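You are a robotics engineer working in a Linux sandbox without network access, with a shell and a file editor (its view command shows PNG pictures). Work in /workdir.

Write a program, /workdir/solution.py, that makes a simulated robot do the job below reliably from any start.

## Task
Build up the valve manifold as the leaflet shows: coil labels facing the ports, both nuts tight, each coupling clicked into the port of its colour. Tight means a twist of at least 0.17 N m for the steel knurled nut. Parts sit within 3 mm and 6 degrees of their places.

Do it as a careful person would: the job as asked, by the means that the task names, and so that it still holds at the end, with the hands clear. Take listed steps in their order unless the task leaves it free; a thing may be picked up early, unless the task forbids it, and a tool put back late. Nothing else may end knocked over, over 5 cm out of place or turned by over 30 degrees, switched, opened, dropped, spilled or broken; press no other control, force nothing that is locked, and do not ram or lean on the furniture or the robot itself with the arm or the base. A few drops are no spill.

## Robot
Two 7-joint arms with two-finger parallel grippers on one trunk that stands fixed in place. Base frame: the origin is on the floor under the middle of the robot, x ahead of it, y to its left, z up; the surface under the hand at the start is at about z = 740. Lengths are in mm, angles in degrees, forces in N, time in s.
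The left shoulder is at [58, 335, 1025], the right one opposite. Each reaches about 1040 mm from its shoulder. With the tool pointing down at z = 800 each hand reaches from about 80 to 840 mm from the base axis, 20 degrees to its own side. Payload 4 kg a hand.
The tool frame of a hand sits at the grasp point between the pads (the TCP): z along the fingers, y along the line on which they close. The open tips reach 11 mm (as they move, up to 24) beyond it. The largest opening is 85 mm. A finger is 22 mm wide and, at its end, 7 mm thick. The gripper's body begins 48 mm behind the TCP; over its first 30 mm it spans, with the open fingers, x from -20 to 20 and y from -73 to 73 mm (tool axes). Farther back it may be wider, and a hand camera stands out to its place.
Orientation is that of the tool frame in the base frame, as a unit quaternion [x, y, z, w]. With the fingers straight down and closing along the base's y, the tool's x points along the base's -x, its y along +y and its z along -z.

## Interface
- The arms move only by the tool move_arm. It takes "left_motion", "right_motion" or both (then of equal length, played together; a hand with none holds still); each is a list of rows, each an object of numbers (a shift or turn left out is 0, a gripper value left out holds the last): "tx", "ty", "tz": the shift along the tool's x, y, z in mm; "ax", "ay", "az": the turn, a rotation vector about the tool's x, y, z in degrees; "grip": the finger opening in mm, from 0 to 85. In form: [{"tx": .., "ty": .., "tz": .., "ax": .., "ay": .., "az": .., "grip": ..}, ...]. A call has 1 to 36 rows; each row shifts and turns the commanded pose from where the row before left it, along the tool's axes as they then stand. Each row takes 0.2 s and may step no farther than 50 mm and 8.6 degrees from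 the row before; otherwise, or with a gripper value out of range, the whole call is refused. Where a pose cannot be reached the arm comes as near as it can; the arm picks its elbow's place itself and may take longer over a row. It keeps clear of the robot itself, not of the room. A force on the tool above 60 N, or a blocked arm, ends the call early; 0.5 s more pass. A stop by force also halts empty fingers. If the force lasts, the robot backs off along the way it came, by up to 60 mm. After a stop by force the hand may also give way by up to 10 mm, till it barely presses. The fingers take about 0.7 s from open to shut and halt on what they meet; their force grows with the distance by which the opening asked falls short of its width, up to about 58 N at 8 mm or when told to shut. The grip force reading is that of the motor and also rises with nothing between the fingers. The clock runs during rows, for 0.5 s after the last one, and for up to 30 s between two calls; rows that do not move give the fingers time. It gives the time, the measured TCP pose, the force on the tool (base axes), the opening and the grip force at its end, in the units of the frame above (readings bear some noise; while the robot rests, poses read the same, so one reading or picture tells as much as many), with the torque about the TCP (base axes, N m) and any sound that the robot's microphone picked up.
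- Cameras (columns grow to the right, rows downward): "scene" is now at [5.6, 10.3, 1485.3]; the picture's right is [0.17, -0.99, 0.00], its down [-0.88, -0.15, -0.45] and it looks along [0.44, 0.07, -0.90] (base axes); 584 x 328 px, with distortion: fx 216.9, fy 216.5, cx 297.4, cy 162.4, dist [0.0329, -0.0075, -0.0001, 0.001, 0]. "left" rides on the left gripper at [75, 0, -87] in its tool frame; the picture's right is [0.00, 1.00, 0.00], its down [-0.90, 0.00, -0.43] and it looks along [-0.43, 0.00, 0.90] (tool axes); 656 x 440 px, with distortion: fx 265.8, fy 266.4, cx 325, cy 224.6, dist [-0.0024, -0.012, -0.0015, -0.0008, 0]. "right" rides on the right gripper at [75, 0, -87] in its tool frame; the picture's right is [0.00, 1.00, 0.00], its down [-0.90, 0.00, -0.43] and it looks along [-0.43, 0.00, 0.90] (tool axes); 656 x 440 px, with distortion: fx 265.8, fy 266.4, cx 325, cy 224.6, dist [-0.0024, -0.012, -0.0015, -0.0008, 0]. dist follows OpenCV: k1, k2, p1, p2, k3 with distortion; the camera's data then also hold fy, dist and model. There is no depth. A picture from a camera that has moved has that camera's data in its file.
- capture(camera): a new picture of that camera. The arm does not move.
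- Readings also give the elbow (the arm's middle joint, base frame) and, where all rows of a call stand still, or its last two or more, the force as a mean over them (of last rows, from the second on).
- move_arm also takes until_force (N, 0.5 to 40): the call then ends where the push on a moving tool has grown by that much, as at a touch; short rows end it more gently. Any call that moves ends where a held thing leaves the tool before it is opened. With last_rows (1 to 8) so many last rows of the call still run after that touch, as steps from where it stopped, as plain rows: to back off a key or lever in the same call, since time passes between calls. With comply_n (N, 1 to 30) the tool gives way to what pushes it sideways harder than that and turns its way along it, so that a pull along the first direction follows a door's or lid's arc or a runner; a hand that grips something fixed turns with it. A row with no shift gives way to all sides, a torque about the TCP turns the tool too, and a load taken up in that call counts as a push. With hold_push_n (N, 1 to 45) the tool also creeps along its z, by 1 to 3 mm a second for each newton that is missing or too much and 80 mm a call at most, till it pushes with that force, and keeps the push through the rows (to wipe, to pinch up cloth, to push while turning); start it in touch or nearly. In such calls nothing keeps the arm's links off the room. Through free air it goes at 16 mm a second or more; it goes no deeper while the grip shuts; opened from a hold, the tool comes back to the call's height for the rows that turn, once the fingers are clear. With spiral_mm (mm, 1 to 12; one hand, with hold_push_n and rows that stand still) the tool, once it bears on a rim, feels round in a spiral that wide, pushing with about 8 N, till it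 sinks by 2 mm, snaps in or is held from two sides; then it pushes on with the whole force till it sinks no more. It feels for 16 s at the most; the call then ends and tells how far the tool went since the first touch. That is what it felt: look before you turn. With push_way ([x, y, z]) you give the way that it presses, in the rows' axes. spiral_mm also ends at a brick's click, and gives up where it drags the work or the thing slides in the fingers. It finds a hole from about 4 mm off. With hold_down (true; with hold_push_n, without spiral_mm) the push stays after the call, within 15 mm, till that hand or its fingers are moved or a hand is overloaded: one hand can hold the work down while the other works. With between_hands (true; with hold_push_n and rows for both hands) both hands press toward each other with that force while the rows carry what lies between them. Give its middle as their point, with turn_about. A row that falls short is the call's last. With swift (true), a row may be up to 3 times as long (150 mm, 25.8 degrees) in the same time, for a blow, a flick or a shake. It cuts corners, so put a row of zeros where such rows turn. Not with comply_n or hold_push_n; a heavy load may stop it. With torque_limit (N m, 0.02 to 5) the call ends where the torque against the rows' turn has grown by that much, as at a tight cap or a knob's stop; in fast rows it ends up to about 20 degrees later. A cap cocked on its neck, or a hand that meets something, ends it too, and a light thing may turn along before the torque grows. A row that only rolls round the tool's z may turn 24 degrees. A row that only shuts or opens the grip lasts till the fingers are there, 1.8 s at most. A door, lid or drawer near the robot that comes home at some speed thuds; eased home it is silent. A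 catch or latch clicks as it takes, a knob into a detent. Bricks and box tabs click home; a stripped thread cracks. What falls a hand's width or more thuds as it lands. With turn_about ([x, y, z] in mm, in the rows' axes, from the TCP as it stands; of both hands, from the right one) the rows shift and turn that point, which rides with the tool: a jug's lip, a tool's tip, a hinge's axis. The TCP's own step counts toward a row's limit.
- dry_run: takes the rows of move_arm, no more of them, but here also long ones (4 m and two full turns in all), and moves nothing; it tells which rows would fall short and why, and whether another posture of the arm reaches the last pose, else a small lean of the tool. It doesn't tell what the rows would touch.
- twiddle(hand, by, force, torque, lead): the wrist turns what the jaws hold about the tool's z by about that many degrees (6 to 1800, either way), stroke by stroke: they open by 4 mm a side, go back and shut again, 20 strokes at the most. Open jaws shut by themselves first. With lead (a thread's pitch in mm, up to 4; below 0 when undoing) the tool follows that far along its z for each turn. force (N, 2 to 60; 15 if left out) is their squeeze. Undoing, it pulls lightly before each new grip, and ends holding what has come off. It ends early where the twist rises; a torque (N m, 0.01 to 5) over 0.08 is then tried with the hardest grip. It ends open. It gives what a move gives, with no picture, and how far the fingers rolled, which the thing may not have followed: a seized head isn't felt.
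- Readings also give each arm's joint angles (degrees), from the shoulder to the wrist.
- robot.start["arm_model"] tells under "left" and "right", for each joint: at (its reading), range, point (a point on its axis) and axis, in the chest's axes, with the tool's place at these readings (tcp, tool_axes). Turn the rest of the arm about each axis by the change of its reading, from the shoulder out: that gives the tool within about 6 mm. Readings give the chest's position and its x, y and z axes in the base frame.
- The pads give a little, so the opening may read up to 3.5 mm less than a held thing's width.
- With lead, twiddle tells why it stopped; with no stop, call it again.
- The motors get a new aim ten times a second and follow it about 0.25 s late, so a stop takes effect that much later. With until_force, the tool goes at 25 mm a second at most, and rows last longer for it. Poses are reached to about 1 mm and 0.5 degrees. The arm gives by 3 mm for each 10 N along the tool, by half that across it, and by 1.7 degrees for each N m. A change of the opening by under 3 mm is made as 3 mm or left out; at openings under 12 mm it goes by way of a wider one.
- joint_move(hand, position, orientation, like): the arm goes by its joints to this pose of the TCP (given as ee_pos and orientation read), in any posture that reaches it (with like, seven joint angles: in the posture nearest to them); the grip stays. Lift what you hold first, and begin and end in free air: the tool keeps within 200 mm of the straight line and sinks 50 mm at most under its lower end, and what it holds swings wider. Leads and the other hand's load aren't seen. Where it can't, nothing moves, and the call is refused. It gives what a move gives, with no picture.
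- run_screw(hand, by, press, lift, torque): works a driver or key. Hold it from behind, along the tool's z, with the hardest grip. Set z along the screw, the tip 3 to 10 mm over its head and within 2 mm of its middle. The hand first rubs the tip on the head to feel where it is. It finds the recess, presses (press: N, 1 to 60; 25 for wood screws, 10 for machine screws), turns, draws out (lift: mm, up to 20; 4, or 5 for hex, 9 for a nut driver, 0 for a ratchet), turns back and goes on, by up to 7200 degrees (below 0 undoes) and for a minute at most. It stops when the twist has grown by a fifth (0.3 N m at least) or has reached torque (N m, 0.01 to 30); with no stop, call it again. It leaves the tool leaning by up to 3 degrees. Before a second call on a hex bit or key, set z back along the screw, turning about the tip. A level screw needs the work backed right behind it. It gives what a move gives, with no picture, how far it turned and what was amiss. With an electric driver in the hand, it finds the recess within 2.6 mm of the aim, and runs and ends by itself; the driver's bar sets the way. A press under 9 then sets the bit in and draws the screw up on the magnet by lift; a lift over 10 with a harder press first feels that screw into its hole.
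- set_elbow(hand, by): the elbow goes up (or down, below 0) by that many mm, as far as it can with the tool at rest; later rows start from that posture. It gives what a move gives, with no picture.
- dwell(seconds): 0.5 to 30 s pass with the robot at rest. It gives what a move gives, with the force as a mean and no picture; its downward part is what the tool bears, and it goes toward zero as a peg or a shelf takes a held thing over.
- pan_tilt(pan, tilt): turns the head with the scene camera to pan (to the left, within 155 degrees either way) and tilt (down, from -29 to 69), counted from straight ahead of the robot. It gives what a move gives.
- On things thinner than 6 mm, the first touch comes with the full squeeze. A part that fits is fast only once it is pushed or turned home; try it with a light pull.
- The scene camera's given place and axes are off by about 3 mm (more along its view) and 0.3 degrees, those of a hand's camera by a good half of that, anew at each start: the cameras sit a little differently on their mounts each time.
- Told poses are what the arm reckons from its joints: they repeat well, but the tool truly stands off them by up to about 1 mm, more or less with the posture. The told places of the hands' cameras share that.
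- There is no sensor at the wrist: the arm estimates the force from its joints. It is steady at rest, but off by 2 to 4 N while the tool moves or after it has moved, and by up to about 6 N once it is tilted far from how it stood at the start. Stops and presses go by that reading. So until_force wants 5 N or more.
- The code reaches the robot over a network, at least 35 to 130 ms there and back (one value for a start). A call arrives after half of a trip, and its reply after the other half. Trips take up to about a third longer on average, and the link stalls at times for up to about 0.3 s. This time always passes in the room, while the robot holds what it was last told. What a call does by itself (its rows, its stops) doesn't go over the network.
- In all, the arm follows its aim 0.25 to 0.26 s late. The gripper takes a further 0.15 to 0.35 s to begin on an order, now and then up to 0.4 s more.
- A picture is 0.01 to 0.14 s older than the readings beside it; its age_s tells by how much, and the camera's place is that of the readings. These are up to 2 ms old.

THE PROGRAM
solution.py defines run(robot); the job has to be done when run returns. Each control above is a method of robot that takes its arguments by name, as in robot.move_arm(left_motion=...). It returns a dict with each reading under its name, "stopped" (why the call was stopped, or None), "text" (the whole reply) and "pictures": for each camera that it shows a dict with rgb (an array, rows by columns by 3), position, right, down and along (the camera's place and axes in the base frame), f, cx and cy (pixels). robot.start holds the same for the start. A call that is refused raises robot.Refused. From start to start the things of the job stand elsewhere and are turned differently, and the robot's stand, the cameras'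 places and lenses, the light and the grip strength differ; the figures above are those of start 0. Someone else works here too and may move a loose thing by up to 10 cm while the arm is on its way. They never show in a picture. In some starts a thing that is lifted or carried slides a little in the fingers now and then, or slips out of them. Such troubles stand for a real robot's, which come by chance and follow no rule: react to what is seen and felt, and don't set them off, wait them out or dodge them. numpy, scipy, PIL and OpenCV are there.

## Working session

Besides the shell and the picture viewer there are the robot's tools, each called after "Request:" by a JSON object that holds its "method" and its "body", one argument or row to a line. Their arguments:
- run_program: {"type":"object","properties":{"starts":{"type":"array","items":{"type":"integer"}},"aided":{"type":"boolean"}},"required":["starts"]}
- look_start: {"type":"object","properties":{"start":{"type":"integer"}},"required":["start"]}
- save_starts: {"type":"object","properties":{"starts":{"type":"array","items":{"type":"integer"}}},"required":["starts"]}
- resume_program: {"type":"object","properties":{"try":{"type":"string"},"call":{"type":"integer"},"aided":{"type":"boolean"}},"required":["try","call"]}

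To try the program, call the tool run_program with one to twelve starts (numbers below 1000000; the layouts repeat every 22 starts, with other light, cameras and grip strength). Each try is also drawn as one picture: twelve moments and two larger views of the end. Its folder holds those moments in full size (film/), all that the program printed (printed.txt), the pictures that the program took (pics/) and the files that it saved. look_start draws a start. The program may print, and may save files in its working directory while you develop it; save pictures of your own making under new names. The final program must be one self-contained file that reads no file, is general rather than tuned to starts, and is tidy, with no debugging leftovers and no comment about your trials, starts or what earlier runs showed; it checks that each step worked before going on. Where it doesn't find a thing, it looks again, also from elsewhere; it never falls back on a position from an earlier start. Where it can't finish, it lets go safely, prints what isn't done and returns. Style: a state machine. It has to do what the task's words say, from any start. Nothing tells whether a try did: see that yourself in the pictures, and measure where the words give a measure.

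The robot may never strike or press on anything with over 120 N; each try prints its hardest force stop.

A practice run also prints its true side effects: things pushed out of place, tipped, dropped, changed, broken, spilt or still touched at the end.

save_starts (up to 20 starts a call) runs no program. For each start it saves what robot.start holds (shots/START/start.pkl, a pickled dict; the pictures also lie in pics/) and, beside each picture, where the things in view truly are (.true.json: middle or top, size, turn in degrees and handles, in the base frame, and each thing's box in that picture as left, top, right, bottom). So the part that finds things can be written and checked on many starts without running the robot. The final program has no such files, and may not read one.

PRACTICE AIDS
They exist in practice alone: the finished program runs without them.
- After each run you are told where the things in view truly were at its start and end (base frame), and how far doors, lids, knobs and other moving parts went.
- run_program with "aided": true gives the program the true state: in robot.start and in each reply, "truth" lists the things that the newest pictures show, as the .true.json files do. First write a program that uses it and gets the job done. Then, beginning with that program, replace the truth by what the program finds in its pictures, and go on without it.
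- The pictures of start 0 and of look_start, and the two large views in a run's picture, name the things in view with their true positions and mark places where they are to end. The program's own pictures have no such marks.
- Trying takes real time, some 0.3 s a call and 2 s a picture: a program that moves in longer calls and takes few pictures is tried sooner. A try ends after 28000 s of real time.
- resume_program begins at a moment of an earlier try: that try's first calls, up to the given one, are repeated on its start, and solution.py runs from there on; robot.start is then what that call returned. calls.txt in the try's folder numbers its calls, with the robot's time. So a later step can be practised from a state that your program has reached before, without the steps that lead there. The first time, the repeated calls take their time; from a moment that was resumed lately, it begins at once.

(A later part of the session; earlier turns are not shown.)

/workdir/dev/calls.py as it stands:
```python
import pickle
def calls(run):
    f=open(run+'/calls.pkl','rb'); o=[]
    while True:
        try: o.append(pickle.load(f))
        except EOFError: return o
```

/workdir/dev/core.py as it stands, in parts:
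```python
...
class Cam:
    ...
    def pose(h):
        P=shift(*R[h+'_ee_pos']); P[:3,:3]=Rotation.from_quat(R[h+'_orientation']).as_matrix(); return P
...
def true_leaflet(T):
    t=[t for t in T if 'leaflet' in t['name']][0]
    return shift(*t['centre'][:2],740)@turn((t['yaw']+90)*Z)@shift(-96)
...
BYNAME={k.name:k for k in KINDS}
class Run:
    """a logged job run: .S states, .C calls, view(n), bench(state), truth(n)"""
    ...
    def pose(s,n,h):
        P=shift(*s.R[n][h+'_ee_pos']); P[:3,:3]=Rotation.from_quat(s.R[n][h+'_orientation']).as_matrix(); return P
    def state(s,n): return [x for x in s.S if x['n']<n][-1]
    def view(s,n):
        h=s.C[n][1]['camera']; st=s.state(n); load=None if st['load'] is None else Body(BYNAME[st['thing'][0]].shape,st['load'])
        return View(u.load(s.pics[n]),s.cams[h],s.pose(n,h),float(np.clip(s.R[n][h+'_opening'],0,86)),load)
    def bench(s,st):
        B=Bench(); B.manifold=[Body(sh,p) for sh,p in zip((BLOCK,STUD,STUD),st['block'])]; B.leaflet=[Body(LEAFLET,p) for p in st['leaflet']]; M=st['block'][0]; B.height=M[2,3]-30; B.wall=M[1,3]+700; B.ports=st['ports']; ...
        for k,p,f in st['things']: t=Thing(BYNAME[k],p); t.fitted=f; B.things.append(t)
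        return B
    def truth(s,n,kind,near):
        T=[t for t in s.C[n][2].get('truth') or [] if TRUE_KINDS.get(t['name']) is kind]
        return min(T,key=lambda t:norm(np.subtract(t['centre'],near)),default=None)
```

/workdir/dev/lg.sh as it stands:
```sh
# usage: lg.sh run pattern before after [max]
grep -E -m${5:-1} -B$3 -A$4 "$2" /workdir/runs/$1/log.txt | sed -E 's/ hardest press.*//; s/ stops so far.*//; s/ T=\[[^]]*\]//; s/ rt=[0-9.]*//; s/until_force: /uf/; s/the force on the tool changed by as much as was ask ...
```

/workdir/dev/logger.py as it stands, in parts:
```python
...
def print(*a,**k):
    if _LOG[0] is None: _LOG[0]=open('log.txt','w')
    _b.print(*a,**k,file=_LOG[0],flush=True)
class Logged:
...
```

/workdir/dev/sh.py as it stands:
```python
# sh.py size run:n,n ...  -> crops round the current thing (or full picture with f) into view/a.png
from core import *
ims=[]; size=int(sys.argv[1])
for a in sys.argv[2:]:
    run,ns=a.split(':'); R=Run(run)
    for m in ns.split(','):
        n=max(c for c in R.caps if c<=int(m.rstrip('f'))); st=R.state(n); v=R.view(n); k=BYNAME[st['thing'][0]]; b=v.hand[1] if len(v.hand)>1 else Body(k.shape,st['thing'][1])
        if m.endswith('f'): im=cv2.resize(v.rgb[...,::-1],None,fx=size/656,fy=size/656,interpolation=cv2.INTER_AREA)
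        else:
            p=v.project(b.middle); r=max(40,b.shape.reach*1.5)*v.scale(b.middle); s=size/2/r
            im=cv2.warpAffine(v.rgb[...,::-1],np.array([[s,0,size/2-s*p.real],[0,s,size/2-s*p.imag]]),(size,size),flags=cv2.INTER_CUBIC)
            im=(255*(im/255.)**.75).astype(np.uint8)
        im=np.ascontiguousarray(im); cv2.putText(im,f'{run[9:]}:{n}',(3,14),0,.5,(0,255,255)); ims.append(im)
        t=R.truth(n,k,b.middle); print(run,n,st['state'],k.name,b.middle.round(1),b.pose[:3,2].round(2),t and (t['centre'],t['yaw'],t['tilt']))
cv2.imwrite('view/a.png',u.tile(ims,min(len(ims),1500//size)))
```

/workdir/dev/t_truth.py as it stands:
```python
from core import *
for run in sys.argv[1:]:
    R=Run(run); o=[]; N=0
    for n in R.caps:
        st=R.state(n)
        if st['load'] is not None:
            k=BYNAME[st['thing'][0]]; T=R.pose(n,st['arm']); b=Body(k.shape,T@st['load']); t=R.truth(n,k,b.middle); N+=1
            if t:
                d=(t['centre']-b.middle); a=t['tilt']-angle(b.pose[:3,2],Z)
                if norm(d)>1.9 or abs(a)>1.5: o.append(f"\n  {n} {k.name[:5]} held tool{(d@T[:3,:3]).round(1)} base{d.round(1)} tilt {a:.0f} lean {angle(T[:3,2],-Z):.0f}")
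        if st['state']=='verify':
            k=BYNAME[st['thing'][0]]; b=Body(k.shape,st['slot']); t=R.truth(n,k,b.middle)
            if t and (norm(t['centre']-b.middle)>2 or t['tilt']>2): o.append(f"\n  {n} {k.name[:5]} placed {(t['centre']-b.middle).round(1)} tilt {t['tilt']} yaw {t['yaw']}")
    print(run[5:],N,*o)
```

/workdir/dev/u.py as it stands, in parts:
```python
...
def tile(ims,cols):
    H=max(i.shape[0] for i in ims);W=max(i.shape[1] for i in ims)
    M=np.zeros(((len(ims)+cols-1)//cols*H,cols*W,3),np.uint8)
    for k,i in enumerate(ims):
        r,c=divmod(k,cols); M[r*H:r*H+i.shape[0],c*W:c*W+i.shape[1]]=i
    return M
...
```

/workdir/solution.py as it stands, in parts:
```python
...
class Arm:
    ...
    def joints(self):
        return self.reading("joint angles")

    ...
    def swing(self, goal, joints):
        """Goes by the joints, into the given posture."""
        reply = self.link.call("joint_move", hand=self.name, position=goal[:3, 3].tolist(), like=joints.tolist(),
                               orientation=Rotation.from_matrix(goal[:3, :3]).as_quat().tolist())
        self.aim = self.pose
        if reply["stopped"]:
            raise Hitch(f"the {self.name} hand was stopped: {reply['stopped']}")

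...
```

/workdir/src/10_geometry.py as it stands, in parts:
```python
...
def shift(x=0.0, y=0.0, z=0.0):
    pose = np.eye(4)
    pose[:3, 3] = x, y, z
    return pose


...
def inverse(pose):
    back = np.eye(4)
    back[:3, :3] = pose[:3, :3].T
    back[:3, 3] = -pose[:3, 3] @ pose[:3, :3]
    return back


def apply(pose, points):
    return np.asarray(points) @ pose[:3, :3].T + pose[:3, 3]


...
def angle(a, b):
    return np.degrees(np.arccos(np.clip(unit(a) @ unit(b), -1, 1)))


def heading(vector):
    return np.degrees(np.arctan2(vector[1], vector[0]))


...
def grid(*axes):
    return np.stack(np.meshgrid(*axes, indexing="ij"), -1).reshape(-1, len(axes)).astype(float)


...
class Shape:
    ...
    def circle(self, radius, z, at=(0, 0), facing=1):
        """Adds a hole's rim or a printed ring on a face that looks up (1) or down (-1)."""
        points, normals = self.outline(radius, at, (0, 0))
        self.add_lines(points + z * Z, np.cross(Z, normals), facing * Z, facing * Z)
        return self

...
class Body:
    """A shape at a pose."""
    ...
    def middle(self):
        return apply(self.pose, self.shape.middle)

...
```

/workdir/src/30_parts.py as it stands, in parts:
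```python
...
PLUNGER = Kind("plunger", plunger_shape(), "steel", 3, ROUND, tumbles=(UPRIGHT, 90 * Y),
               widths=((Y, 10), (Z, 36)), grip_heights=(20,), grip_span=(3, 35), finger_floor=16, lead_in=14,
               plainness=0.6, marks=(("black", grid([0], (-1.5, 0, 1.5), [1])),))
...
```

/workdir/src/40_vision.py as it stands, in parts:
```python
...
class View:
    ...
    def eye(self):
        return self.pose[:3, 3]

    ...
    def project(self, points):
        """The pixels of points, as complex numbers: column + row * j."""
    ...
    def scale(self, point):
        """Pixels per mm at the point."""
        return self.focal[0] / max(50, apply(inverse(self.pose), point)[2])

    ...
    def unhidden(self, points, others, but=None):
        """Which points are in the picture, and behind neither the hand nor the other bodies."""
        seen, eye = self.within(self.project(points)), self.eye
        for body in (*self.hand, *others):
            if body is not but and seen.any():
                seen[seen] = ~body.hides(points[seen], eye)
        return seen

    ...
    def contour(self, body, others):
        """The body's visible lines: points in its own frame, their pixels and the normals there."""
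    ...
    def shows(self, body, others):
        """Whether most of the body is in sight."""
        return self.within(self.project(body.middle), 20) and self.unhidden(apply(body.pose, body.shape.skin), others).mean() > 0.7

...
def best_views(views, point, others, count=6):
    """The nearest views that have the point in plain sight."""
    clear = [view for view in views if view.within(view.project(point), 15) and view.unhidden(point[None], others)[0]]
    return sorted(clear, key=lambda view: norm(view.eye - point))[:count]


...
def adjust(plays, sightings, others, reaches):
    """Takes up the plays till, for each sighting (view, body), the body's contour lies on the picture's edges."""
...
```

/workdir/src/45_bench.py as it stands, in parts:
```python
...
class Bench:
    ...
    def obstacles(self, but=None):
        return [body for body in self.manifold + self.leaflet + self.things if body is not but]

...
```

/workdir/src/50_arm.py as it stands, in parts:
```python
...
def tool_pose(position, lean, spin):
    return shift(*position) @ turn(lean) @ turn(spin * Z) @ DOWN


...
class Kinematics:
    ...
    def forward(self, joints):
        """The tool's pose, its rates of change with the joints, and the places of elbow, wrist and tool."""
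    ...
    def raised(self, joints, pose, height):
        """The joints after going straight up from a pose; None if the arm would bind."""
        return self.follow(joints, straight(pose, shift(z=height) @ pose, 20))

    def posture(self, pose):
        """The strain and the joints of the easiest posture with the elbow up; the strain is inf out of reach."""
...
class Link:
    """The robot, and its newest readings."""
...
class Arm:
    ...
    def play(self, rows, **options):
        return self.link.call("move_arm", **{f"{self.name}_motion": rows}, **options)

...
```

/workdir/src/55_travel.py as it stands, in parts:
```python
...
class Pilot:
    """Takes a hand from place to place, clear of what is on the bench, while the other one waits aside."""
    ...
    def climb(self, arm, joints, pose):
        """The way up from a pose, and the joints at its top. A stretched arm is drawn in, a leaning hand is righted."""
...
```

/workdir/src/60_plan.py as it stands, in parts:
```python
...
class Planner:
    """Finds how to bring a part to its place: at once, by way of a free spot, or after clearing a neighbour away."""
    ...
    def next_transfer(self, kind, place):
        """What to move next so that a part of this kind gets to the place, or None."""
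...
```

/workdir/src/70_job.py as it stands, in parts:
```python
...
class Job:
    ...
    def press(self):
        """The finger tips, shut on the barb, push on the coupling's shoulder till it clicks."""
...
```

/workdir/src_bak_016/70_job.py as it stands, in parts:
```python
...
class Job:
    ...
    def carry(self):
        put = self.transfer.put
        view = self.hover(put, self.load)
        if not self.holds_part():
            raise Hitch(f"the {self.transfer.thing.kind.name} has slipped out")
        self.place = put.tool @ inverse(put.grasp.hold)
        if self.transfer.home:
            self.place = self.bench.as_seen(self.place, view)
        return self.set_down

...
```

```bash
cd /workdir && grep -E "^ (seek|plan)|^Hitch" runs/017_start20/log.txt | head -9 | cut -c1-200; echo; grep -E "^ (seek|plan)|^Hitch" runs/017_start11/log.txt | sed -E 's/stopped in row.*//' | head -32 | cut -c1-200; echo; bash dev/lg.sh 017_start11 "refused" 4 5; echo;  bash dev/lg.sh 017_start5 "does not sit" 34 3 | grep -v capture | sed -E 's/ j=.*//'
```

```text
 seek 24 20s missing ['green coupling'] doubts green coupling[451.4,83.6,748.3]/90:0.52 | last plunger[656.2,214.7,758.6]/0:0.70 plunger[902.1,-449.3,745.3]/90:0.61
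 seek 4 0s missing [] doubts | last plunger[902.1,-449.3,745.3]/90:0.61 green coupling[451.2,83.3,748.3]/90:0.59
 plan 2s plunger[461.1,2.2,758.6]/0:0.75 home=True  right w10 lean 0/0 cost 0.2,5.3 to [666.7,-105.7,796.7]
 plan 2s plunger[656.2,214.7,758.6]/0:0.70 home=True  left w10 lean 15/15 cost 0.4,5.8 to [661.7,-156.7,798.7]
 plan 1s clamp bar[732.7,-231.5,746.6]/0:0.89 home=False  right w26 lean 0/0 cost 1.7,0.2 to [386.8,-30.0,766.2]
 plan 1s core tube[586.6,-212.6,765.6]/0:0.81 home=False  left w15 lean 45/45 cost 4.0,2.9 to [457.2,192.7,789.5]
 plan 1s None
Hitch: no plunger is found within reach
 plan 1s None

 seek 24 20s missing ['green coupling'] doubts green coupling[653.3,165.2,748.6]/90:0.50 | last plunger[709.5,-67.2,758.9]/0:0.67 plunger[531.3,-106.4,745.6]/90:0.61
 seek 4 0s missing [] doubts | last plunger[531.3,-106.4,745.6]/90:0.61 green coupling[652.5,165.4,748.6]/90:0.53
 plan 3s plunger[471.2,-106.6,758.9]/0:0.72 home=True  right w10 lean 0/0 cost 0.2,5.3 to [617.6,-105.4,797.0]
 plan 2s plunger[709.2,-67.1,758.9]/0:0.76 home=True  left w10 lean 15/15 cost 0.6,5.6 to [612.4,-156.4,799.0]
 plan 2s plunger[531.6,-106.1,745.6]/90:0.64 home=True  left w10 lean 45/45 cost 5.6,10.8 to [599.5,-203.0,797.7]
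 plan 3s plunger[530.8,-106.7,746.8]/90:0.54 home=True  left w10 lean 45/45 cost 5.5,10.8 to [599.5,-203.0,797.7]
Hitch: joint_move was refused: it found no way there; nothing moved
 plan 2s plunger[436.8,14.1,745.6]/90:0.55 home=True  left w10 lean 45/45 cost 5.3,11.0 to [599.3,-202.8,798.0]
 plan 4s core tube[751.9,-88.6,765.9]/0:0.78 home=True  right w15 lean 15/15 cost 0.5,1.9 to [615.2,-109.6,815.0]
 plan 3s core tube[696.0,101.4,765.9]/0:0.76 home=True  right w15 lean 15/15 cost 0.4,2.0 to [615.1,-163.6,815.0]
Hitch: the right hand was stopped: 
 seek 5 1s missing [] doubts | last core tube[617.6,-105.4,790.9]/0:0.75 core tube[665.6,144.5,749.9]/95:0.69
 plan 2s core tube[698.2,214.6,765.9]/0:0.83 home=True  left w15 lean 15/15 cost 0.4,2.0 to [612.7,-159.4,815.0]
Hitch: the green coupling is not where it was
 seek 5 1s missing ['green coupling'] doubts green coupling[642.7,167.7,748.6]/90:0.49 | last core tube[617.6,-105.4,790.9]/0:0.75 core tube[665.8,145.2,749.9]/95:0.75
 seek 4 0s missing [] doubts | last core tube[665.8,145.2,749.9]/95:0.75 green coupling[642.2,168.0,748.6]/90:0.51
 plan 2s core tube[698.8,214.0,765.9]/0:0.79 home=True  left w15 lean 15/15 cost 0.4,2.0 to [617.6,-154.5,815.0]
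 plan 2s green coupling[642.2,168.0,748.6]/90:0.51 home=False  left w45 lean 0/0 cost 3.8,2.1 to [435.1,15.1,766.1]
 plan 2s core tube[664.9,145.1,749.9]/95:0.64 home=False  left w15 lean 40/40 cost 8.4,2.5 to [427.0,10.4,767.3]
 plan 2s green coupling[642.1,168.0,748.3]/90:0.58 home=False  left w45 lean 0/0 cost 3.6,2.1 to [435.1,15.1,766.1]
 plan 3s clamp bar[683.2,-205.6,746.9]/0:0.89 home=False  right w26 lean 0/0 cost 1.9,0.1 to [360.0,15.0,766.5]
 plan 2s core tube[664.7,145.0,749.3]/95:0.70 home=True  left w15 lean 50/45 cost 3.6,4.6 to [599.6,-213.4,814.8]
 plan 0s coil[755.4,-467.7,758.9]/0:0.99 home=True  right w32 lean 15/15 cost 0.5,2.3 to [625.4,-105.4,818.1]
Hitch: the right hand was stopped: 
 seek 5 2s missing [] doubts | last core tube[617.5,-213.4,790.9]/0:0.66 coil[753.0,-183.7,756.7]/90:0.94
 plan 0s coil[435.5,-182.5,758.9]/0:0.92 home=True  right w32 lean 15/15 cost 0.5,2.4 to [609.8,-105.4,818.1]
 plan 0s coil[440.8,-263.7,758.9]/0:0.97 home=True  right w32 lean 0/0 cost 0.2,2.6 to [617.6,-159.4,816.0]
 plan 0s None
Hitch: no coil is found within reach
 plan 0s None
Hitch: no coil is found within reach
 plan 0s None

 #115 t=213.9  l {1} p=[508.5,-103.7,767.0] yaw=-190.0 tilt=45.4 F=[-0.8,1.3,1.8] o=10.1 j=[47,56,-20,104,109,48,-143]
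 #116 t=215.7  l {6} p=[507.6,-103.7,827.8] yaw=-190.0 tilt=45.4 F=[-1.4,-1.0,-0.7] o=10.1 j=[46,48,-21,104,100,46,-133]
== carry fit plunger
 #117 t=218.4  l {10} p=[508.5,-103.5,988.5] yaw=-190.0 tilt=45.4 F=[-2.5,-0.4,-1.7] o=10.1 j=[41,32,-28,96,75,50,-102]
Hitch: joint_move was refused: it found no way there; nothing moved
== recover fit plunger
== carry fit plunger
 #118 t=221.7  l {12} p=[414.9,3.8,826.3] yaw=-149.9 tilt=44.9 F=[-0.4,0.3,1.4] o=10.1 j=[57,48,-19,102,66,68,-148]
 #119 capture left pic45
 review gone: | ok: part:0.93 red :0.58 blue:0.52

== carry fit blue coupling
 #479 t=1179.7  l {16} p=[604.6,-56.2,864.9] yaw=0.0 tilt=44.9 F=[-3.7,-0.1,-0.6] o=16.0
 review gone: | ok: part:0.93
 as_seen [622.7,-57.0,766.4] [-0.1,-0.7,-0.4]
== insert fit blue coupling
 #481 t=1181.3  l {5} p=[603.7,-56.6,817.4] yaw=-0.1 tilt=44.8 F=[-2.6,-2.6,-1.4] o=16.0
 #482 t=1182.3  l {2} p=[604.3,-57.0,812.7] yaw=0.0 tilt=45.3 F=[-0.8,-2.1,-1.3] o=16.0
 #483 t=1184.8  l {10,uf12.0} p=[605.0,-57.2,806.1] yaw=0.1 tilt=45.4 F=[-0.8,-1.4,-1.0] o=16.0
 lower short 9.8 lat [0.7,-0.2]
 #484 t=1185.7  l {2} p=[605.0,-57.7,811.7] yaw=0.1 tilt=44.9 F=[-1.9,-2.2,-1.4] o=16.0
 #485 t=1188.4  l {10,uf12.0} p=[602.7,-56.7,807.0] yaw=-0.2 tilt=45.5 F=[-0.9,-1.8,0.4] o=16.0
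 lower short 10.7 lat [0.2,0.3]
 #486 t=1189.3  l {2} p=[602.1,-56.9,811.7] yaw=-0.1 tilt=45.0 F=[-1.0,-2.6,-1.7] o=16.0
 #487 t=1192.0  l {10,uf12.0} p=[606.8,-56.9,804.8] yaw=0.0 tilt=45.0 F=[-2.1,-1.2,0.4] o=16.0
 lower short 8.5 lat [0.7,0.1]
 #488 t=1192.7  l {1} p=[607.0,-56.9,805.0] yaw=-0.1 tilt=44.7 F=[0.4,-1.7,-0.9] o=16.0
 #489 t=1193.9  l {1} p=[606.2,-57.2,805.0] yaw=-0.1 tilt=44.7 F=[-2.5,-0.9,-0.6] o=30.4
 #490 t=1195.7  l {6} p=[605.7,-57.0,864.5] yaw=-0.1 tilt=44.7 F=[-2.4,-1.6,-2.1] o=30.4
== verify fit blue coupling
 as_seen [622.4,-57.3,766.0] [-0.4,-1.0,-0.8]
 SITS False 1 blue coupling 0.33 [0.1,-0.1,-0.4] [-0.0,0.1,0.0]
== examine fit blue coupling
 #492 t=1204.3  l {35} p=[644.7,-106.2,880.7] yaw=-135.4 tilt=14.8 F=[-0.2,-0.9,-2.7] o=84.6
 #494 t=1205.9  l {5} p=[606.9,-153.7,853.8] yaw=-135.2 tilt=15.2 F=[-1.5,-0.1,-1.4] o=84.6
 #496 t=1208.0  l {7} p=[513.8,-58.8,857.1] yaw=-135.0 tilt=0.2 F=[-1.3,-1.8,-0.7] o=84.6
 #498 t=1209.7  l {5} p=[553.1,-19.5,856.9] yaw=-135.0 tilt=0.1 F=[-0.1,-1.2,-1.1] o=84.6
 as_seen [623.1,-56.7,766.0] [0.4,-0.4,-0.8]
 SITS False 4 blue coupling 0.29 [0.5,0.2,-5.4] [0.0,-0.6,0.0]
Hitch: the blue coupling does not sit in its place
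== recover fit blue coupling
== search fit blue coupling
 #500 t=1216.7  l {31} p=[655.9,19.9,898.9] yaw=1.8 tilt=0.1 F=[-1.6,0.2,0.0] o=84.6
```

```bash
cd /workdir && python3 dev/t_truth.py runs/017*; python3 dev/sh.py 490 017_start5:476,480,491f,497f,499f; cat > dev/t_fp.py <<'E'
from core import *
R=Run(sys.argv[1]); p=np.array(eval(sys.argv[2])); st=R.S[int(sys.argv[3])]; B=R.bench(st); t=min(B.things,key=lambda t:norm(t.middle[:2]-p)); V=[R.view(n) for n in R.caps if n<=st['n']]; ims=[]
for v in best_views(V,t.middle,(),3):
    q0=v.project(t.middle); size=240; s=size/2/(70*v.scale(t.middle)); im=cv2.warpAffine(v.rgb[...,::-1],np.array([[s,0,size/2-s*q0.real],[0,s,size/2-s*q0.imag]]),(size,size),flags=cv2.INTER_CUBIC)
    for q in v.contour(t,B.obstacles(t))[1]: q=(q-q0)*s+size/2*(1+1j); cv2.circle(im,(int(q.real*16),int(q.imag*16)),8,(255,0,255),-1,cv2.LINE_AA,4)
    ims.append(im)
cv2.imwrite('view/b.png',u.tile(ims,3))
E
python3 dev/t_fp.py 017_start20 "[902,-449]" 1
```

```text
017_start11 14 
  72 plung held tool[-1.5 -0.2  1.3] base[-0.2 -1.5 -1.3] tilt -0 lean 0 
  119 plung held tool[-1.7 -0.5  0.7] base[-0.9  0.  -1.7] tilt 0 lean 45 
  126 plung held tool[-44.7  -2.4  42.6] base[ -1.7   1.7 -61.7] tilt -0 lean 46 
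  254 green held tool[-0.4 -0.6 60.6] base[ -0.    0.8 -60.6] tilt -0 lean 0 
  272 clamp held tool[-0.7 -0.8 61.2] base[ -0.6  -1.  -61.2] tilt -0 lean 0
017_start18 21 
  128 plung held tool[ 0.4 -1.1 59.6] base[  0.3  -1.  -59.6] tilt 0 lean 0 
  138 plung held tool[-1.9 -0.3 -0.8] base[ 0.8 -0.3  1.9] tilt 2 lean 45 
  231 clamp held tool[-16.7   0.7  58.7] base[  1.5   0.1 -61. ] tilt -0 lean 15 
  392 green held tool[-15.8  11.3  57.6] base[-10.    5.8 -59.6] tilt 0 lean 15 
  490 red c placed [ 1.7  0.1 -2.2] tilt 2 yaw 180.0 
  540 blue  placed [ 0.7  0.1 -2.2] tilt 0 yaw -180.0
017_start20 6 
  120 clamp held tool[-1.   1.1 60.3] base[  1.1  -0.2 -60.3] tilt -0 lean 0 
  138 core  held tool[43.1  0.6 41.7] base[ -0.9  -0.8 -60. ] tilt -0 lean 45
017_start3 19 
  183 clamp held tool[-15.    0.3  58.9] base[ -0.3   0.6 -60.8] tilt -0 lean 15 
  412 red c held tool[ 0.7  0.1 60.9] base[  0.2   0.8 -60.9] tilt 0 lean 0 
  479 blue  placed [-1.3 -0.1 -1.9] tilt 2 yaw 179.0
017_start5 17 
  223 clamp held tool[-1.2 -0.1  2.8] base[-0.1 -0.5 -3. ] tilt 3 lean 15 
  361 green held tool[-1.7  1.5  0.9] base[1.8 1.5 0.5] tilt -0 lean 45 
  368 green placed [ 1.3 -0.7 -0.4] tilt 3 yaw 160.0 
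  423 red c held tool[-0.8 -0.4 60.3] base[ -0.    0.9 -60.3] tilt 0 lean 0 
  433 red c held tool[-0.4  1.7  0.8] base[ 0.8  1.7 -0.3] tilt -0 lean 45 
  440 red c placed [ 1.3  0.3 -2.4] tilt 2 yaw -169.0 
  480 blue  held tool[-1.   1.2  1.8] base[ 2.   1.2 -0.6] tilt -0 lean 45 
  491 blue  placed [3.3 0.3 0.6] tilt 9 yaw -180.0
017_start7 19 
  114 plung held tool[ 3.5 -0.5  1.7] base[ 3.6 -1.5  0.3] tilt 1 lean 30 
  199 clamp held tool[ 1.5 -0.2 59.9] base[ -0.8   0.7 -59.9] tilt -0 lean 0 
  224 core  held tool[2.2 0.5 0.3] base[ 1.3 -0.5  1.7] tilt 1 lean 60 
  477 red c held tool[ 2.6 21.4 59. ] base[ -2.3  20.9 -59.2] tilt 0 lean 1 
  516 red c placed [ 1.   1.  -2.3] tilt 3 yaw 33.0 
  558 blue  held tool[ 3.  -1.4 -0.2] base[1.4 1.4 2.6] tilt 1 lean 60
017_start5 476 approach blue coupling [455.9  39.  748.1] [0.97 0.26 0.  ] ([456.0, 39.0, 748.0], -165.0, 90)
017_start5 480 carry blue coupling [623.  -56.2 849.6] [ 0. -0.  1.] ([625.0, -55.0, 849.0], -180.0, 0)
017_start5 491 verify blue coupling [622.7 -56.3 789.4] [0. 0. 1.] ([626.0, -56.0, 790.0], -180.0, 9)
017_start5 497 examine blue coupling [622.7 -56.3 789.4] [0. 0. 1.] ([626.0, -56.0, 790.0], -180.0, 9)
017_start5 499 examine blue coupling [622.7 -56.3 789.4] [0. 0. 1.] ([626.0, -56.0, 790.0], -180.0, 9)
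```

View /workdir/view/a.png

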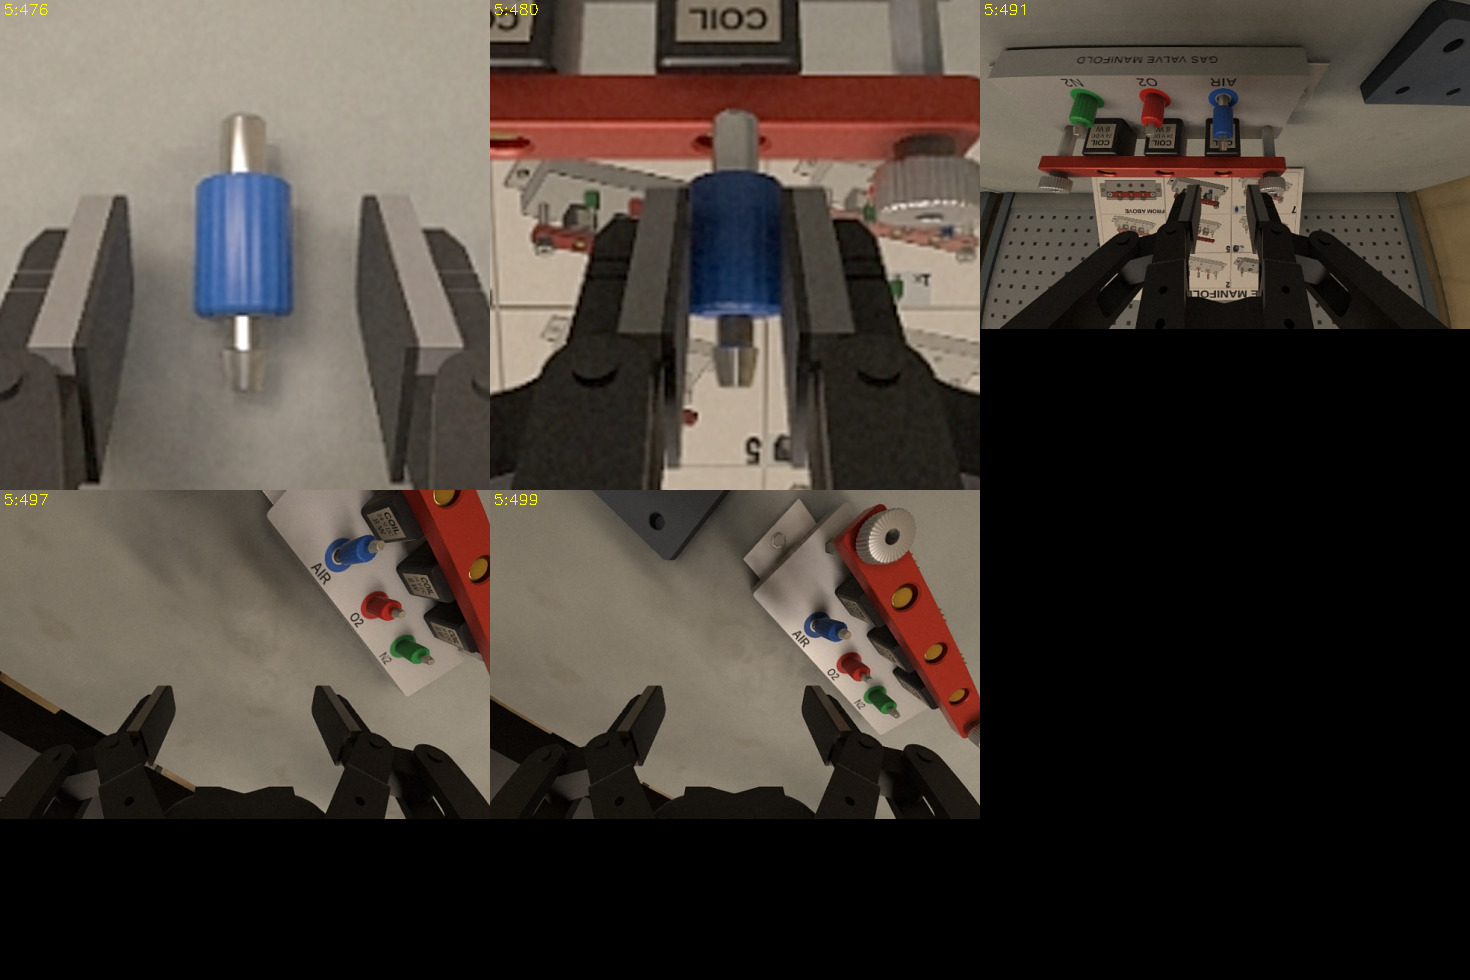

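View /workdir/view/b.png

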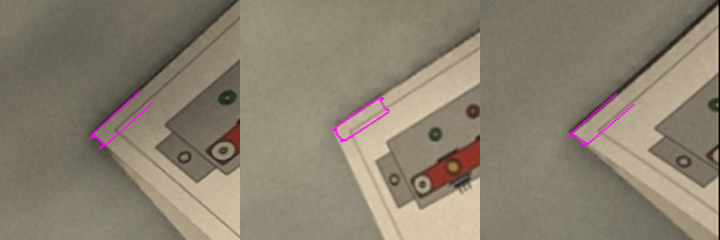

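```bash
cd /workdir && sed -i "s/if st\['load'\] is not None:/if st['state']=='carry':/" dev/t_truth.py && cat > dev/t_x.py <<'E'
from core import *
for run in sorted(glob.glob('runs/01[67]*')):
    R=Run(run); T=[t for n in R.caps[:24] for t in R.C[n][2]['truth']]; st=R.S[1]
    D=inverse(true_leaflet(T))@st['leaflet'][0] if st['leaflet'] else np.eye(4)*np.nan
    o=[]
    for i,st in enumerate(R.S[:-1]):
        if st['state'] in('set_down','insert') and st['home'] and 'coupling' in st['thing'][0]:
            k=BYNAME[st['thing'][0]]; n=st['n']; h=st['arm']; b=Body(k.shape,R.pose(n,h)@st['load']); t=R.truth(n,k,b.middle); d=t['centre']-b.middle
            m=[c for c in R.caps if c>n][0]; t2=R.truth(m,k,b.middle); port=st['slot'][:3,3]; port=np.array([round((port[0]-573)/50)*50+573,round((st['block'][0][1,3]+110)/50)*50-110+round((port[1]-st['block'][0][1,3])/54)*54,781])
            taps=[Body(k.shape,R.pose(c,h)@st['load']).middle+d-port for c in range(n,m) if 'until_force' in R.C[c][1]]
            o.append(f"{' '.join(str(x.round(1)) for x in taps)}->z{t2['centre'][2]-781:.0f},t{t2['tilt']} |".replace('  ',' ').replace('[ ','['))
    print(run[7:].replace('start',''),D[:2,3].round(),heading(D[:3,0]).round(),*o)
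R=Run('017_start11'); st=R.state(117)
class F: start=R.R[117]
L=Link(F); arms=[Arm(L,'left'),Arm(L,'right')]; B=R.bench(st); P=Pilot(arms,B); a=arms[0]; K=a.kinematics
n=[n for n in range(130,200) if R.C[n][0]=='joint_move'][0]; near=tool_pose((440,220,1010),0*Z,160)
for last in (np.array(R.C[n][1]['like']),K.posture(near)[1]):
    sw=np.array([K.forward(q)[0] for q in np.linspace(a.joints,last,9)]); print(a.joints,last.round(),sw[:,:3,3].round().T,[round(angle(s[:3,2],-Z)) for s in sw])
E
python3 dev/t_x.py; bash dev/lg.sh 017_start3 "== press" 0 32 | grep -v capture | sed -E 's/ j=[^ ]*//' | tail -26
```

```text
6_10 [ 1. -1.] 1.0 [0.4 -0.3 6.5]->z6,t1 | [0.1 -0.2 7.4]->z7,t1 | [-0.5 -0.5 6.9]->z6,t1 |
6_11 [ 5. -3.] 0.0 [-0.5 -0.2 7.9]->z8,t1 | [-0.9 -1.2 6.5]->z6,t1 | [0.3 -0.1 8. ]->z8,t0 |
6_12 [ 2. -1.] 1.0 [0. -0.4 7.5]->z8,t1 | [-0.2 -0.4 8.2]->z8,t1 | [-0.6 -0.1 7.1]->z6,t0 |
6_18 [-4.  0.] 0.0 [0.1 -0.5 8.7]->z8,t1 |
6_2 [-1.  0.] -1.0 [0.1 -0.1 7.6]->z8,t0 | [-0. -0.6 6.1]->z6,t0 | [-0.3 0.4 8.4]->z8,t2 |
6_20 [4. 2.] 1.0
6_21 [   3. -114.] -1.0 [2.3 -0.1 10.7] [3.6 0.3 9.1]->z9,t6 | [-0.3 0.2 9.3]->z9,t1 | [0.3 -0.1 5.2]->z6,t1 |
6_3 [2. 1.] 1.0
6_5 [2. 0.] -0.0 [0.8 0.1 8.3]->z8,t2 |
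6_7 [ -1. -25.] 1.0
7_11 [ 5. -3.] -0.0
7_18 [-1.  0.] 0.0 [0.4 -0.1 8.5]->z8,t0 | [0.4 0.2 5.1]->z6,t2 | [0.1 -0.5 6.4]->z6,t0 |
7_20 [4. 2.] 1.0
7_3 [2. 1.] 1.0 [0. 0.2 5.9]->z6,t1 | [-0.2 -0.8 5.6]->z6,t0 | [-0.9 -0.4 5.5]->z6,t2 |
7_5 [2. 1.] -0.0 [1.4 -0.1 8.9]->z8,t3 | [0.2 0.4 5.6]->z6,t2 | [2.5 0. 9.4] [0.3 0.3 10.3] [4.2 0.3 7.9]->z9,t9 |
7_7 [ -1. -25.] 1.0 [1.1 -1.  9.5] [-0.1 -0.6 7.9]->z8,t0 | [1.1 -0.4 6.4]->z6,t3 | [0.1 -0.1 8.9]->z9,t0 |
[  40.9   32.3  -27.9   96.4   75.    49.9 -102.1] [ 17.  44.   0.  53.  -0.  83. 151.] [[ 509.  551.  579.  596.  606.  613.  619.  627.  639.]
 [-103.  -48.    4.   49.   86.  113.  131.  143.  151.]
 [ 988.  982.  975.  968.  963.  961.  963.  969.  980.]] [45, 41, 37, 32, 26, 20, 14, 7, 0]
[  40.9   32.3  -27.9   96.4   75.    49.9 -102.1] [17. 14.  0. 97. -0. 69.  3.] [[ 509.  528.  534.  528.  513.  494.  473.  454.  439.]
 [-103.  -33.   32.   89.  136.  172.  196.  209.  213.]
 [ 988.  986.  985.  984.  984.  985.  990.  998. 1010.]] [45, 41, 37, 32, 27, 21, 15, 8, 0]
 as_seen [572.9,-164.2,766.8] [-0.6,-0.3,0.5]
 #371 t=1004.2  r {5} p=[573.2,-164.1,847.2] yaw=-179.9 tilt=0.1 F=[-0.1,0.0,-0.6] o=24.4
 #372 t=1006.2  r {7,uf12.0} p=[573.6,-164.0,825.2] yaw=-179.9 tilt=0.1 F=[-0.7,1.8,0.8] o=24.4
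 lower short -0.2 lat [0.7,0.2]
 #373 t=1007.6  r {1} p=[573.6,-163.9,825.4] yaw=-179.9 tilt=0.2 F=[-0.6,1.9,0.9] o=7.6
 #374 t=1008.4  r {1} p=[573.6,-163.9,825.4] yaw=-179.9 tilt=0.1 F=[-1.6,1.5,4.3] o=7.6
 #375 t=1009.1  r {1} p=[573.8,-163.9,825.4] yaw=-179.9 tilt=0.1 F=[-3.6,1.3,8.5] o=7.6
 #376 t=1009.9  r {1} p=[573.7,-164.0,825.0] yaw=-179.9 tilt=0.2 F=[-2.3,1.3,11.0] o=7.6
 #377 t=1010.7  r {1} p=[574.5,-163.6,824.9] yaw=-179.9 tilt=0.3 F=[-3.2,0.7,14.6] o=7.6
 #378 t=1011.5  r {1} p=[574.6,-163.6,824.4] yaw=-179.9 tilt=0.5 F=[-2.9,0.5,17.3] o=7.6
 #379 t=1012.3  r {1} p=[574.7,-163.6,823.6] yaw=-179.9 tilt=0.3 F=[-0.5,1.4,19.8] o=7.6
 #380 t=1013.1  r {1} p=[574.6,-163.6,823.5] yaw=-179.9 tilt=0.5 F=[0.0,0.9,22.8] o=7.6
 #381 t=1013.9  r {1} p=[574.8,-163.8,822.6] yaw=-179.9 tilt=0.3 F=[0.0,1.9,25.9] o=7.6
 #382 t=1014.7  r {1} p=[574.3,-163.9,819.6] yaw=-179.9 tilt=0.4 F=[2.4,1.1,23.4] o=7.6 heard: snap
 #383 t=1015.9  r {3} p=[572.7,-164.3,819.0] yaw=-179.9 tilt=0.3 F=[4.0,1.5,-5.0] o=7.6
 #384 t=1017.5  r {1} p=[572.6,-164.2,818.9] yaw=-179.9 tilt=0.3 F=[0.4,0.4,-1.6] o=24.9
 #385 t=1019.3  r {6} p=[573.2,-164.5,885.7] yaw=-179.9 tilt=0.3 F=[-0.5,0.9,-1.8] o=24.9
== verify click in green coupling
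 as_seen [572.7,-164.2,758.4] [-0.9,-0.3,0.2]
 SITS True 1 green coupling 0.58 [-0.3,0.1,1.2] [0.1,-0.6,-0.0]
== choose fit red coupling
 plan 2s red coupling[616.1,107.9,747.5]/90:0.47 home=False  left w45 lean 0/0 cost 4.4,2.1 to [359.8,-60.0,765.0]
== identify fit red coupling
 #387 t=1025.5  r {15} p=[380.6,-591.0,1010.5] yaw=-150.0 tilt=0.2 F=[-0.9,2.8,-1.0] o=24.9
 #388 t=1029.3  l {11} p=[543.4,190.4,804.5] yaw=89.0 tilt=0.3 F=[0.8,0.4,-0.2] o=84.8
 #390 t=1031.0  l {5} p=[541.5,135.0,805.4] yaw=89.0 tilt=0.4 F=[0.5,0.7,-1.6] o=84.8
```

```bash
cd /workdir
cat > dev/t_x.py <<'E'
from core import *
R=Run('017_start11'); st=[s for s in R.S if s['state']=='choose' and s['n']<115][-1]
class F: start=R.R[st['n']]
L=Link(F); arms=[Arm(L,'left'),Arm(L,'right')]; B=R.bench(st); P=Pilot(arms,B); a=arms[0]; K=a.kinematics
T=Planner(arms,B).next_transfer(PLUNGER,st['slot']); pose=T.put.tool; q=K.raised(K.posture(pose)[1],pose,60); way,last=P.climb(a,q,shift(z=60)@pose); first=np.array(R.R[117]['left_joint angles'])
sw=[K.forward(q) for q in np.linspace(first,last,9)]; print(first,last.round(),np.array([s[0][:3,3] for s in sw]).round().T,np.array([s[2][0] for s in sw]).round().T,[round(angle(s[0][:3,2],-Z)) for s in sw],sep='\n')
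# label texture
acc=[]; xs=np.arange(-16,16.1,.25); zs=np.arange(36,-.1,-.25); G=grid(zs,xs); Pts=np.c_[G[:,1],np.full(len(G),-18.),G[:,0]]; back=[]
for run in ('017_start5','017_start18','017_start3'):
    R=Run(run)
    for n in R.caps[30:170]:
        st=R.state(n); v=None
        for k,p,f in st['things']:
            if k!='coil': continue
            h=R.C[n][1]['camera']; e=apply(inverse(p),(R.pose(n,h)@R.cams[h].pose)[:3,3])
            if norm(e)<150 and abs(e[1])/norm(e)>.55:
                v=v or R.view(n); B=R.bench(st); t=min(B.things,key=lambda t:norm(t.pose-p))
                if not v.shows(t,B.obstacles(t)) and not f: continue
                if e[1]<0 and v.unhidden(apply(p,Pts[::97]*(.7,1.15,.7)+5*Z),B.obstacles(t)).mean()<.97: continue
                adjust([t.play(2,1,3)],[(v,t)],B.obstacles(t),(3,2,2)); px=v.project(apply(t.pose,Pts*(1,1 if e[1]<0 else -22/18,1))).reshape(len(zs),-1)
                (acc if e[1]<0 else back).append(cv2.remap(v.rgb[...,::-1],np.float32(px.real),np.float32(px.imag),cv2.INTER_CUBIC))
print(len(acc),len(back)); cv2.imwrite('view/a.png',u.tile(acc[:8]+back[:8],8)); np.save('dev/labels.npy',acc)
E
python3 dev/t_x.py
```

```text
[  40.9   32.3  -27.9   96.4   75.    49.9 -102.1]
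[ 30.  47. -39.  77.  77.  40. 109.]
[[ 509.  518.  527.  537.  548.  560.  572.  585.  599.]
 [-103. -119. -134. -148. -161. -173. -185. -194. -203.]
 [ 988.  985.  983.  981.  979.  978.  977.  977.  978.]]
[[ 232.  244.  256.  268.  279.  291.  303.  314.  326.]
 [ 189.  186.  184.  183.  182.  182.  182.  183.  185.]
 [1382. 1375. 1368. 1360. 1352. 1344. 1335. 1326. 1317.]]
[45, 45, 44, 44, 44, 44, 44, 44, 45]
1 3
```

```bash
cd /workdir && cat > dev/x5.py <<'E'
def run(robot):
    r=Logged(robot); L=Link(r); a=Arm(L,'left'); K=a.kinematics; q0,p0=a.joints,a.pose
    for q in ([30,47,-39,77,77,40,109],[30,47,-39,77,77,40,60],[30,47,-39,77,77,40,0],[30,47,-39,77,77,40,-60],[17,14,0,97,0,69,3],[40.9,32.3,-27.9,96.4,75,49.9,109],[38,44,-22,77,62,34,120]):
        q=np.array(q,float)
        try:
            a.swing(K.forward(q)[0],q); _b.print(q,'ok',a.joints.round()); a.swing(p0,q0)
        except Hitch as h: _b.print(q,h)
E
cat src/*.py dev/logger.py dev/x5.py > solution.py; python3 -c "import solution"; sed -n '116,122p' runs/017_start11/calls.txt | cut -c1-420
```

```text
116 215.7 s move_arm
117 218.4 s move_arm
118 221.7 s move_arm
119 221.8 s capture
120 223.6 s move_arm
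121 224.6 s move_arm
122 226.8 s move_arm
```

Request:
{"method": "resume_program", "body": {
  "try": "017_start11",
  "call": 117
}}

```text
start 11: the program ran to its end; ended at 268 s after 11 calls; force stops 0; side effects: wv plunger1 is still touched; picture: runs/018_start11/film.png
truly, at the start (base frame, mm): valve plunger middle [471.0, -107.0, 758.0], turned -92.0 degrees; brass core tube middle [698.0, 214.0, 765.0], turned -119.0 degrees; black solenoid coil middle [435.0, -183.0, 758.0], turned 84.0 degrees; valve plunger middle [529.0, -109.0, 745.0], turned 80.0 degrees; brass core tube middle [695.0, 102.0, 765.0], turned -172.0 degrees; black solenoid coil middle [755.0, -468.0, 758.0], turned 16.0 degrees; valve plunger middle [709.0, -68.0, 758.0], turned -103.0 degrees; brass core tube middle [752.0, -89.0, 765.0], turned 4.0 degrees; black solenoid coil middle [440.0, -265.0, 758.0], turned 89.0 degrees; red clamp bar middle [683.0, -206.0, 746.0], turned -93.0 degrees; blue outlet coupling middle [486.0, -45.0, 748.0], turned -164.0 degrees; red outlet coupling middle [466.0, 115.0, 748.0], turned 96.0 degrees; green outlet coupling middle [652.0, 166.0, 748.0], turned 75.0 degrees; steel knurled nut middle [768.0, -35.0, 748.0], turned 25.0 degrees; steel knurled nut middle [614.0, -394.0, 748.0], turned -47.0 degrees; valve parts holder middle [555.0, 95.0, 749.0], turned -90.0 degrees
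truly, at the end (base frame, mm): valve plunger middle [617.0, -106.0, 774.0], turned -92.0 degrees; brass core tube middle [698.0, 214.0, 765.0], turned -119.0 degrees; black solenoid coil middle [435.0, -183.0, 758.0], turned 84.0 degrees; valve plunger middle [530.0, -107.0, 966.0], turned 80.0 degrees; brass core tube middle [695.0, 102.0, 765.0], turned -172.0 degrees; black solenoid coil middle [755.0, -468.0, 758.0], turned 16.0 degrees; black solenoid coil middle [440.0, -265.0, 758.0], turned 89.0 degrees; red clamp bar middle [683.0, -206.0, 746.0], turned -93.0 degrees; blue outlet coupling middle [486.0, -45.0, 748.0], turned -164.0 degrees; red outlet coupling middle [466.0, 115.0, 748.0], turned 96.0 degrees; green outlet coupling middle [652.0, 166.0, 748.0], turned 75.0 degrees; steel knurled nut middle [768.0, -35.0, 748.0], turned 25.0 degrees; steel knurled nut middle [614.0, -394.0, 748.0], turned -47.0 degrees; valve parts holder middle [555.0, 95.0, 749.0], turned -90.0 degrees
[ 30.  47. -39.  77.  77.  40. 109.] joint_move was refused: it found no way there; nothing moved
[ 30.  47. -39.  77.  77.  40.  60.] ok [ 31.  47. -38.  77.  77.  39.  60.]
[ 30.  47. -39.  77.  77.  40.   0.] ok [ 31.  46. -37.  77.  76.  39.  -0.]
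[ 30.  47. -39.  77.  77.  40. -60.] ok [ 32.  46. -36.  77.  74.  38. -59.]
[17. 14.  0. 97.  0. 69.  3.] ok [17. 14. -0. 97.  0. 69.  3.]
[ 40.9  32.3 -27.9  96.4  75.   49.9 109. ] joint_move was refused: it found no way there; nothing moved
[ 38.  44. -22.  77.  62.  34. 120.] joint_move was refused: it found no way there; nothing moved
```

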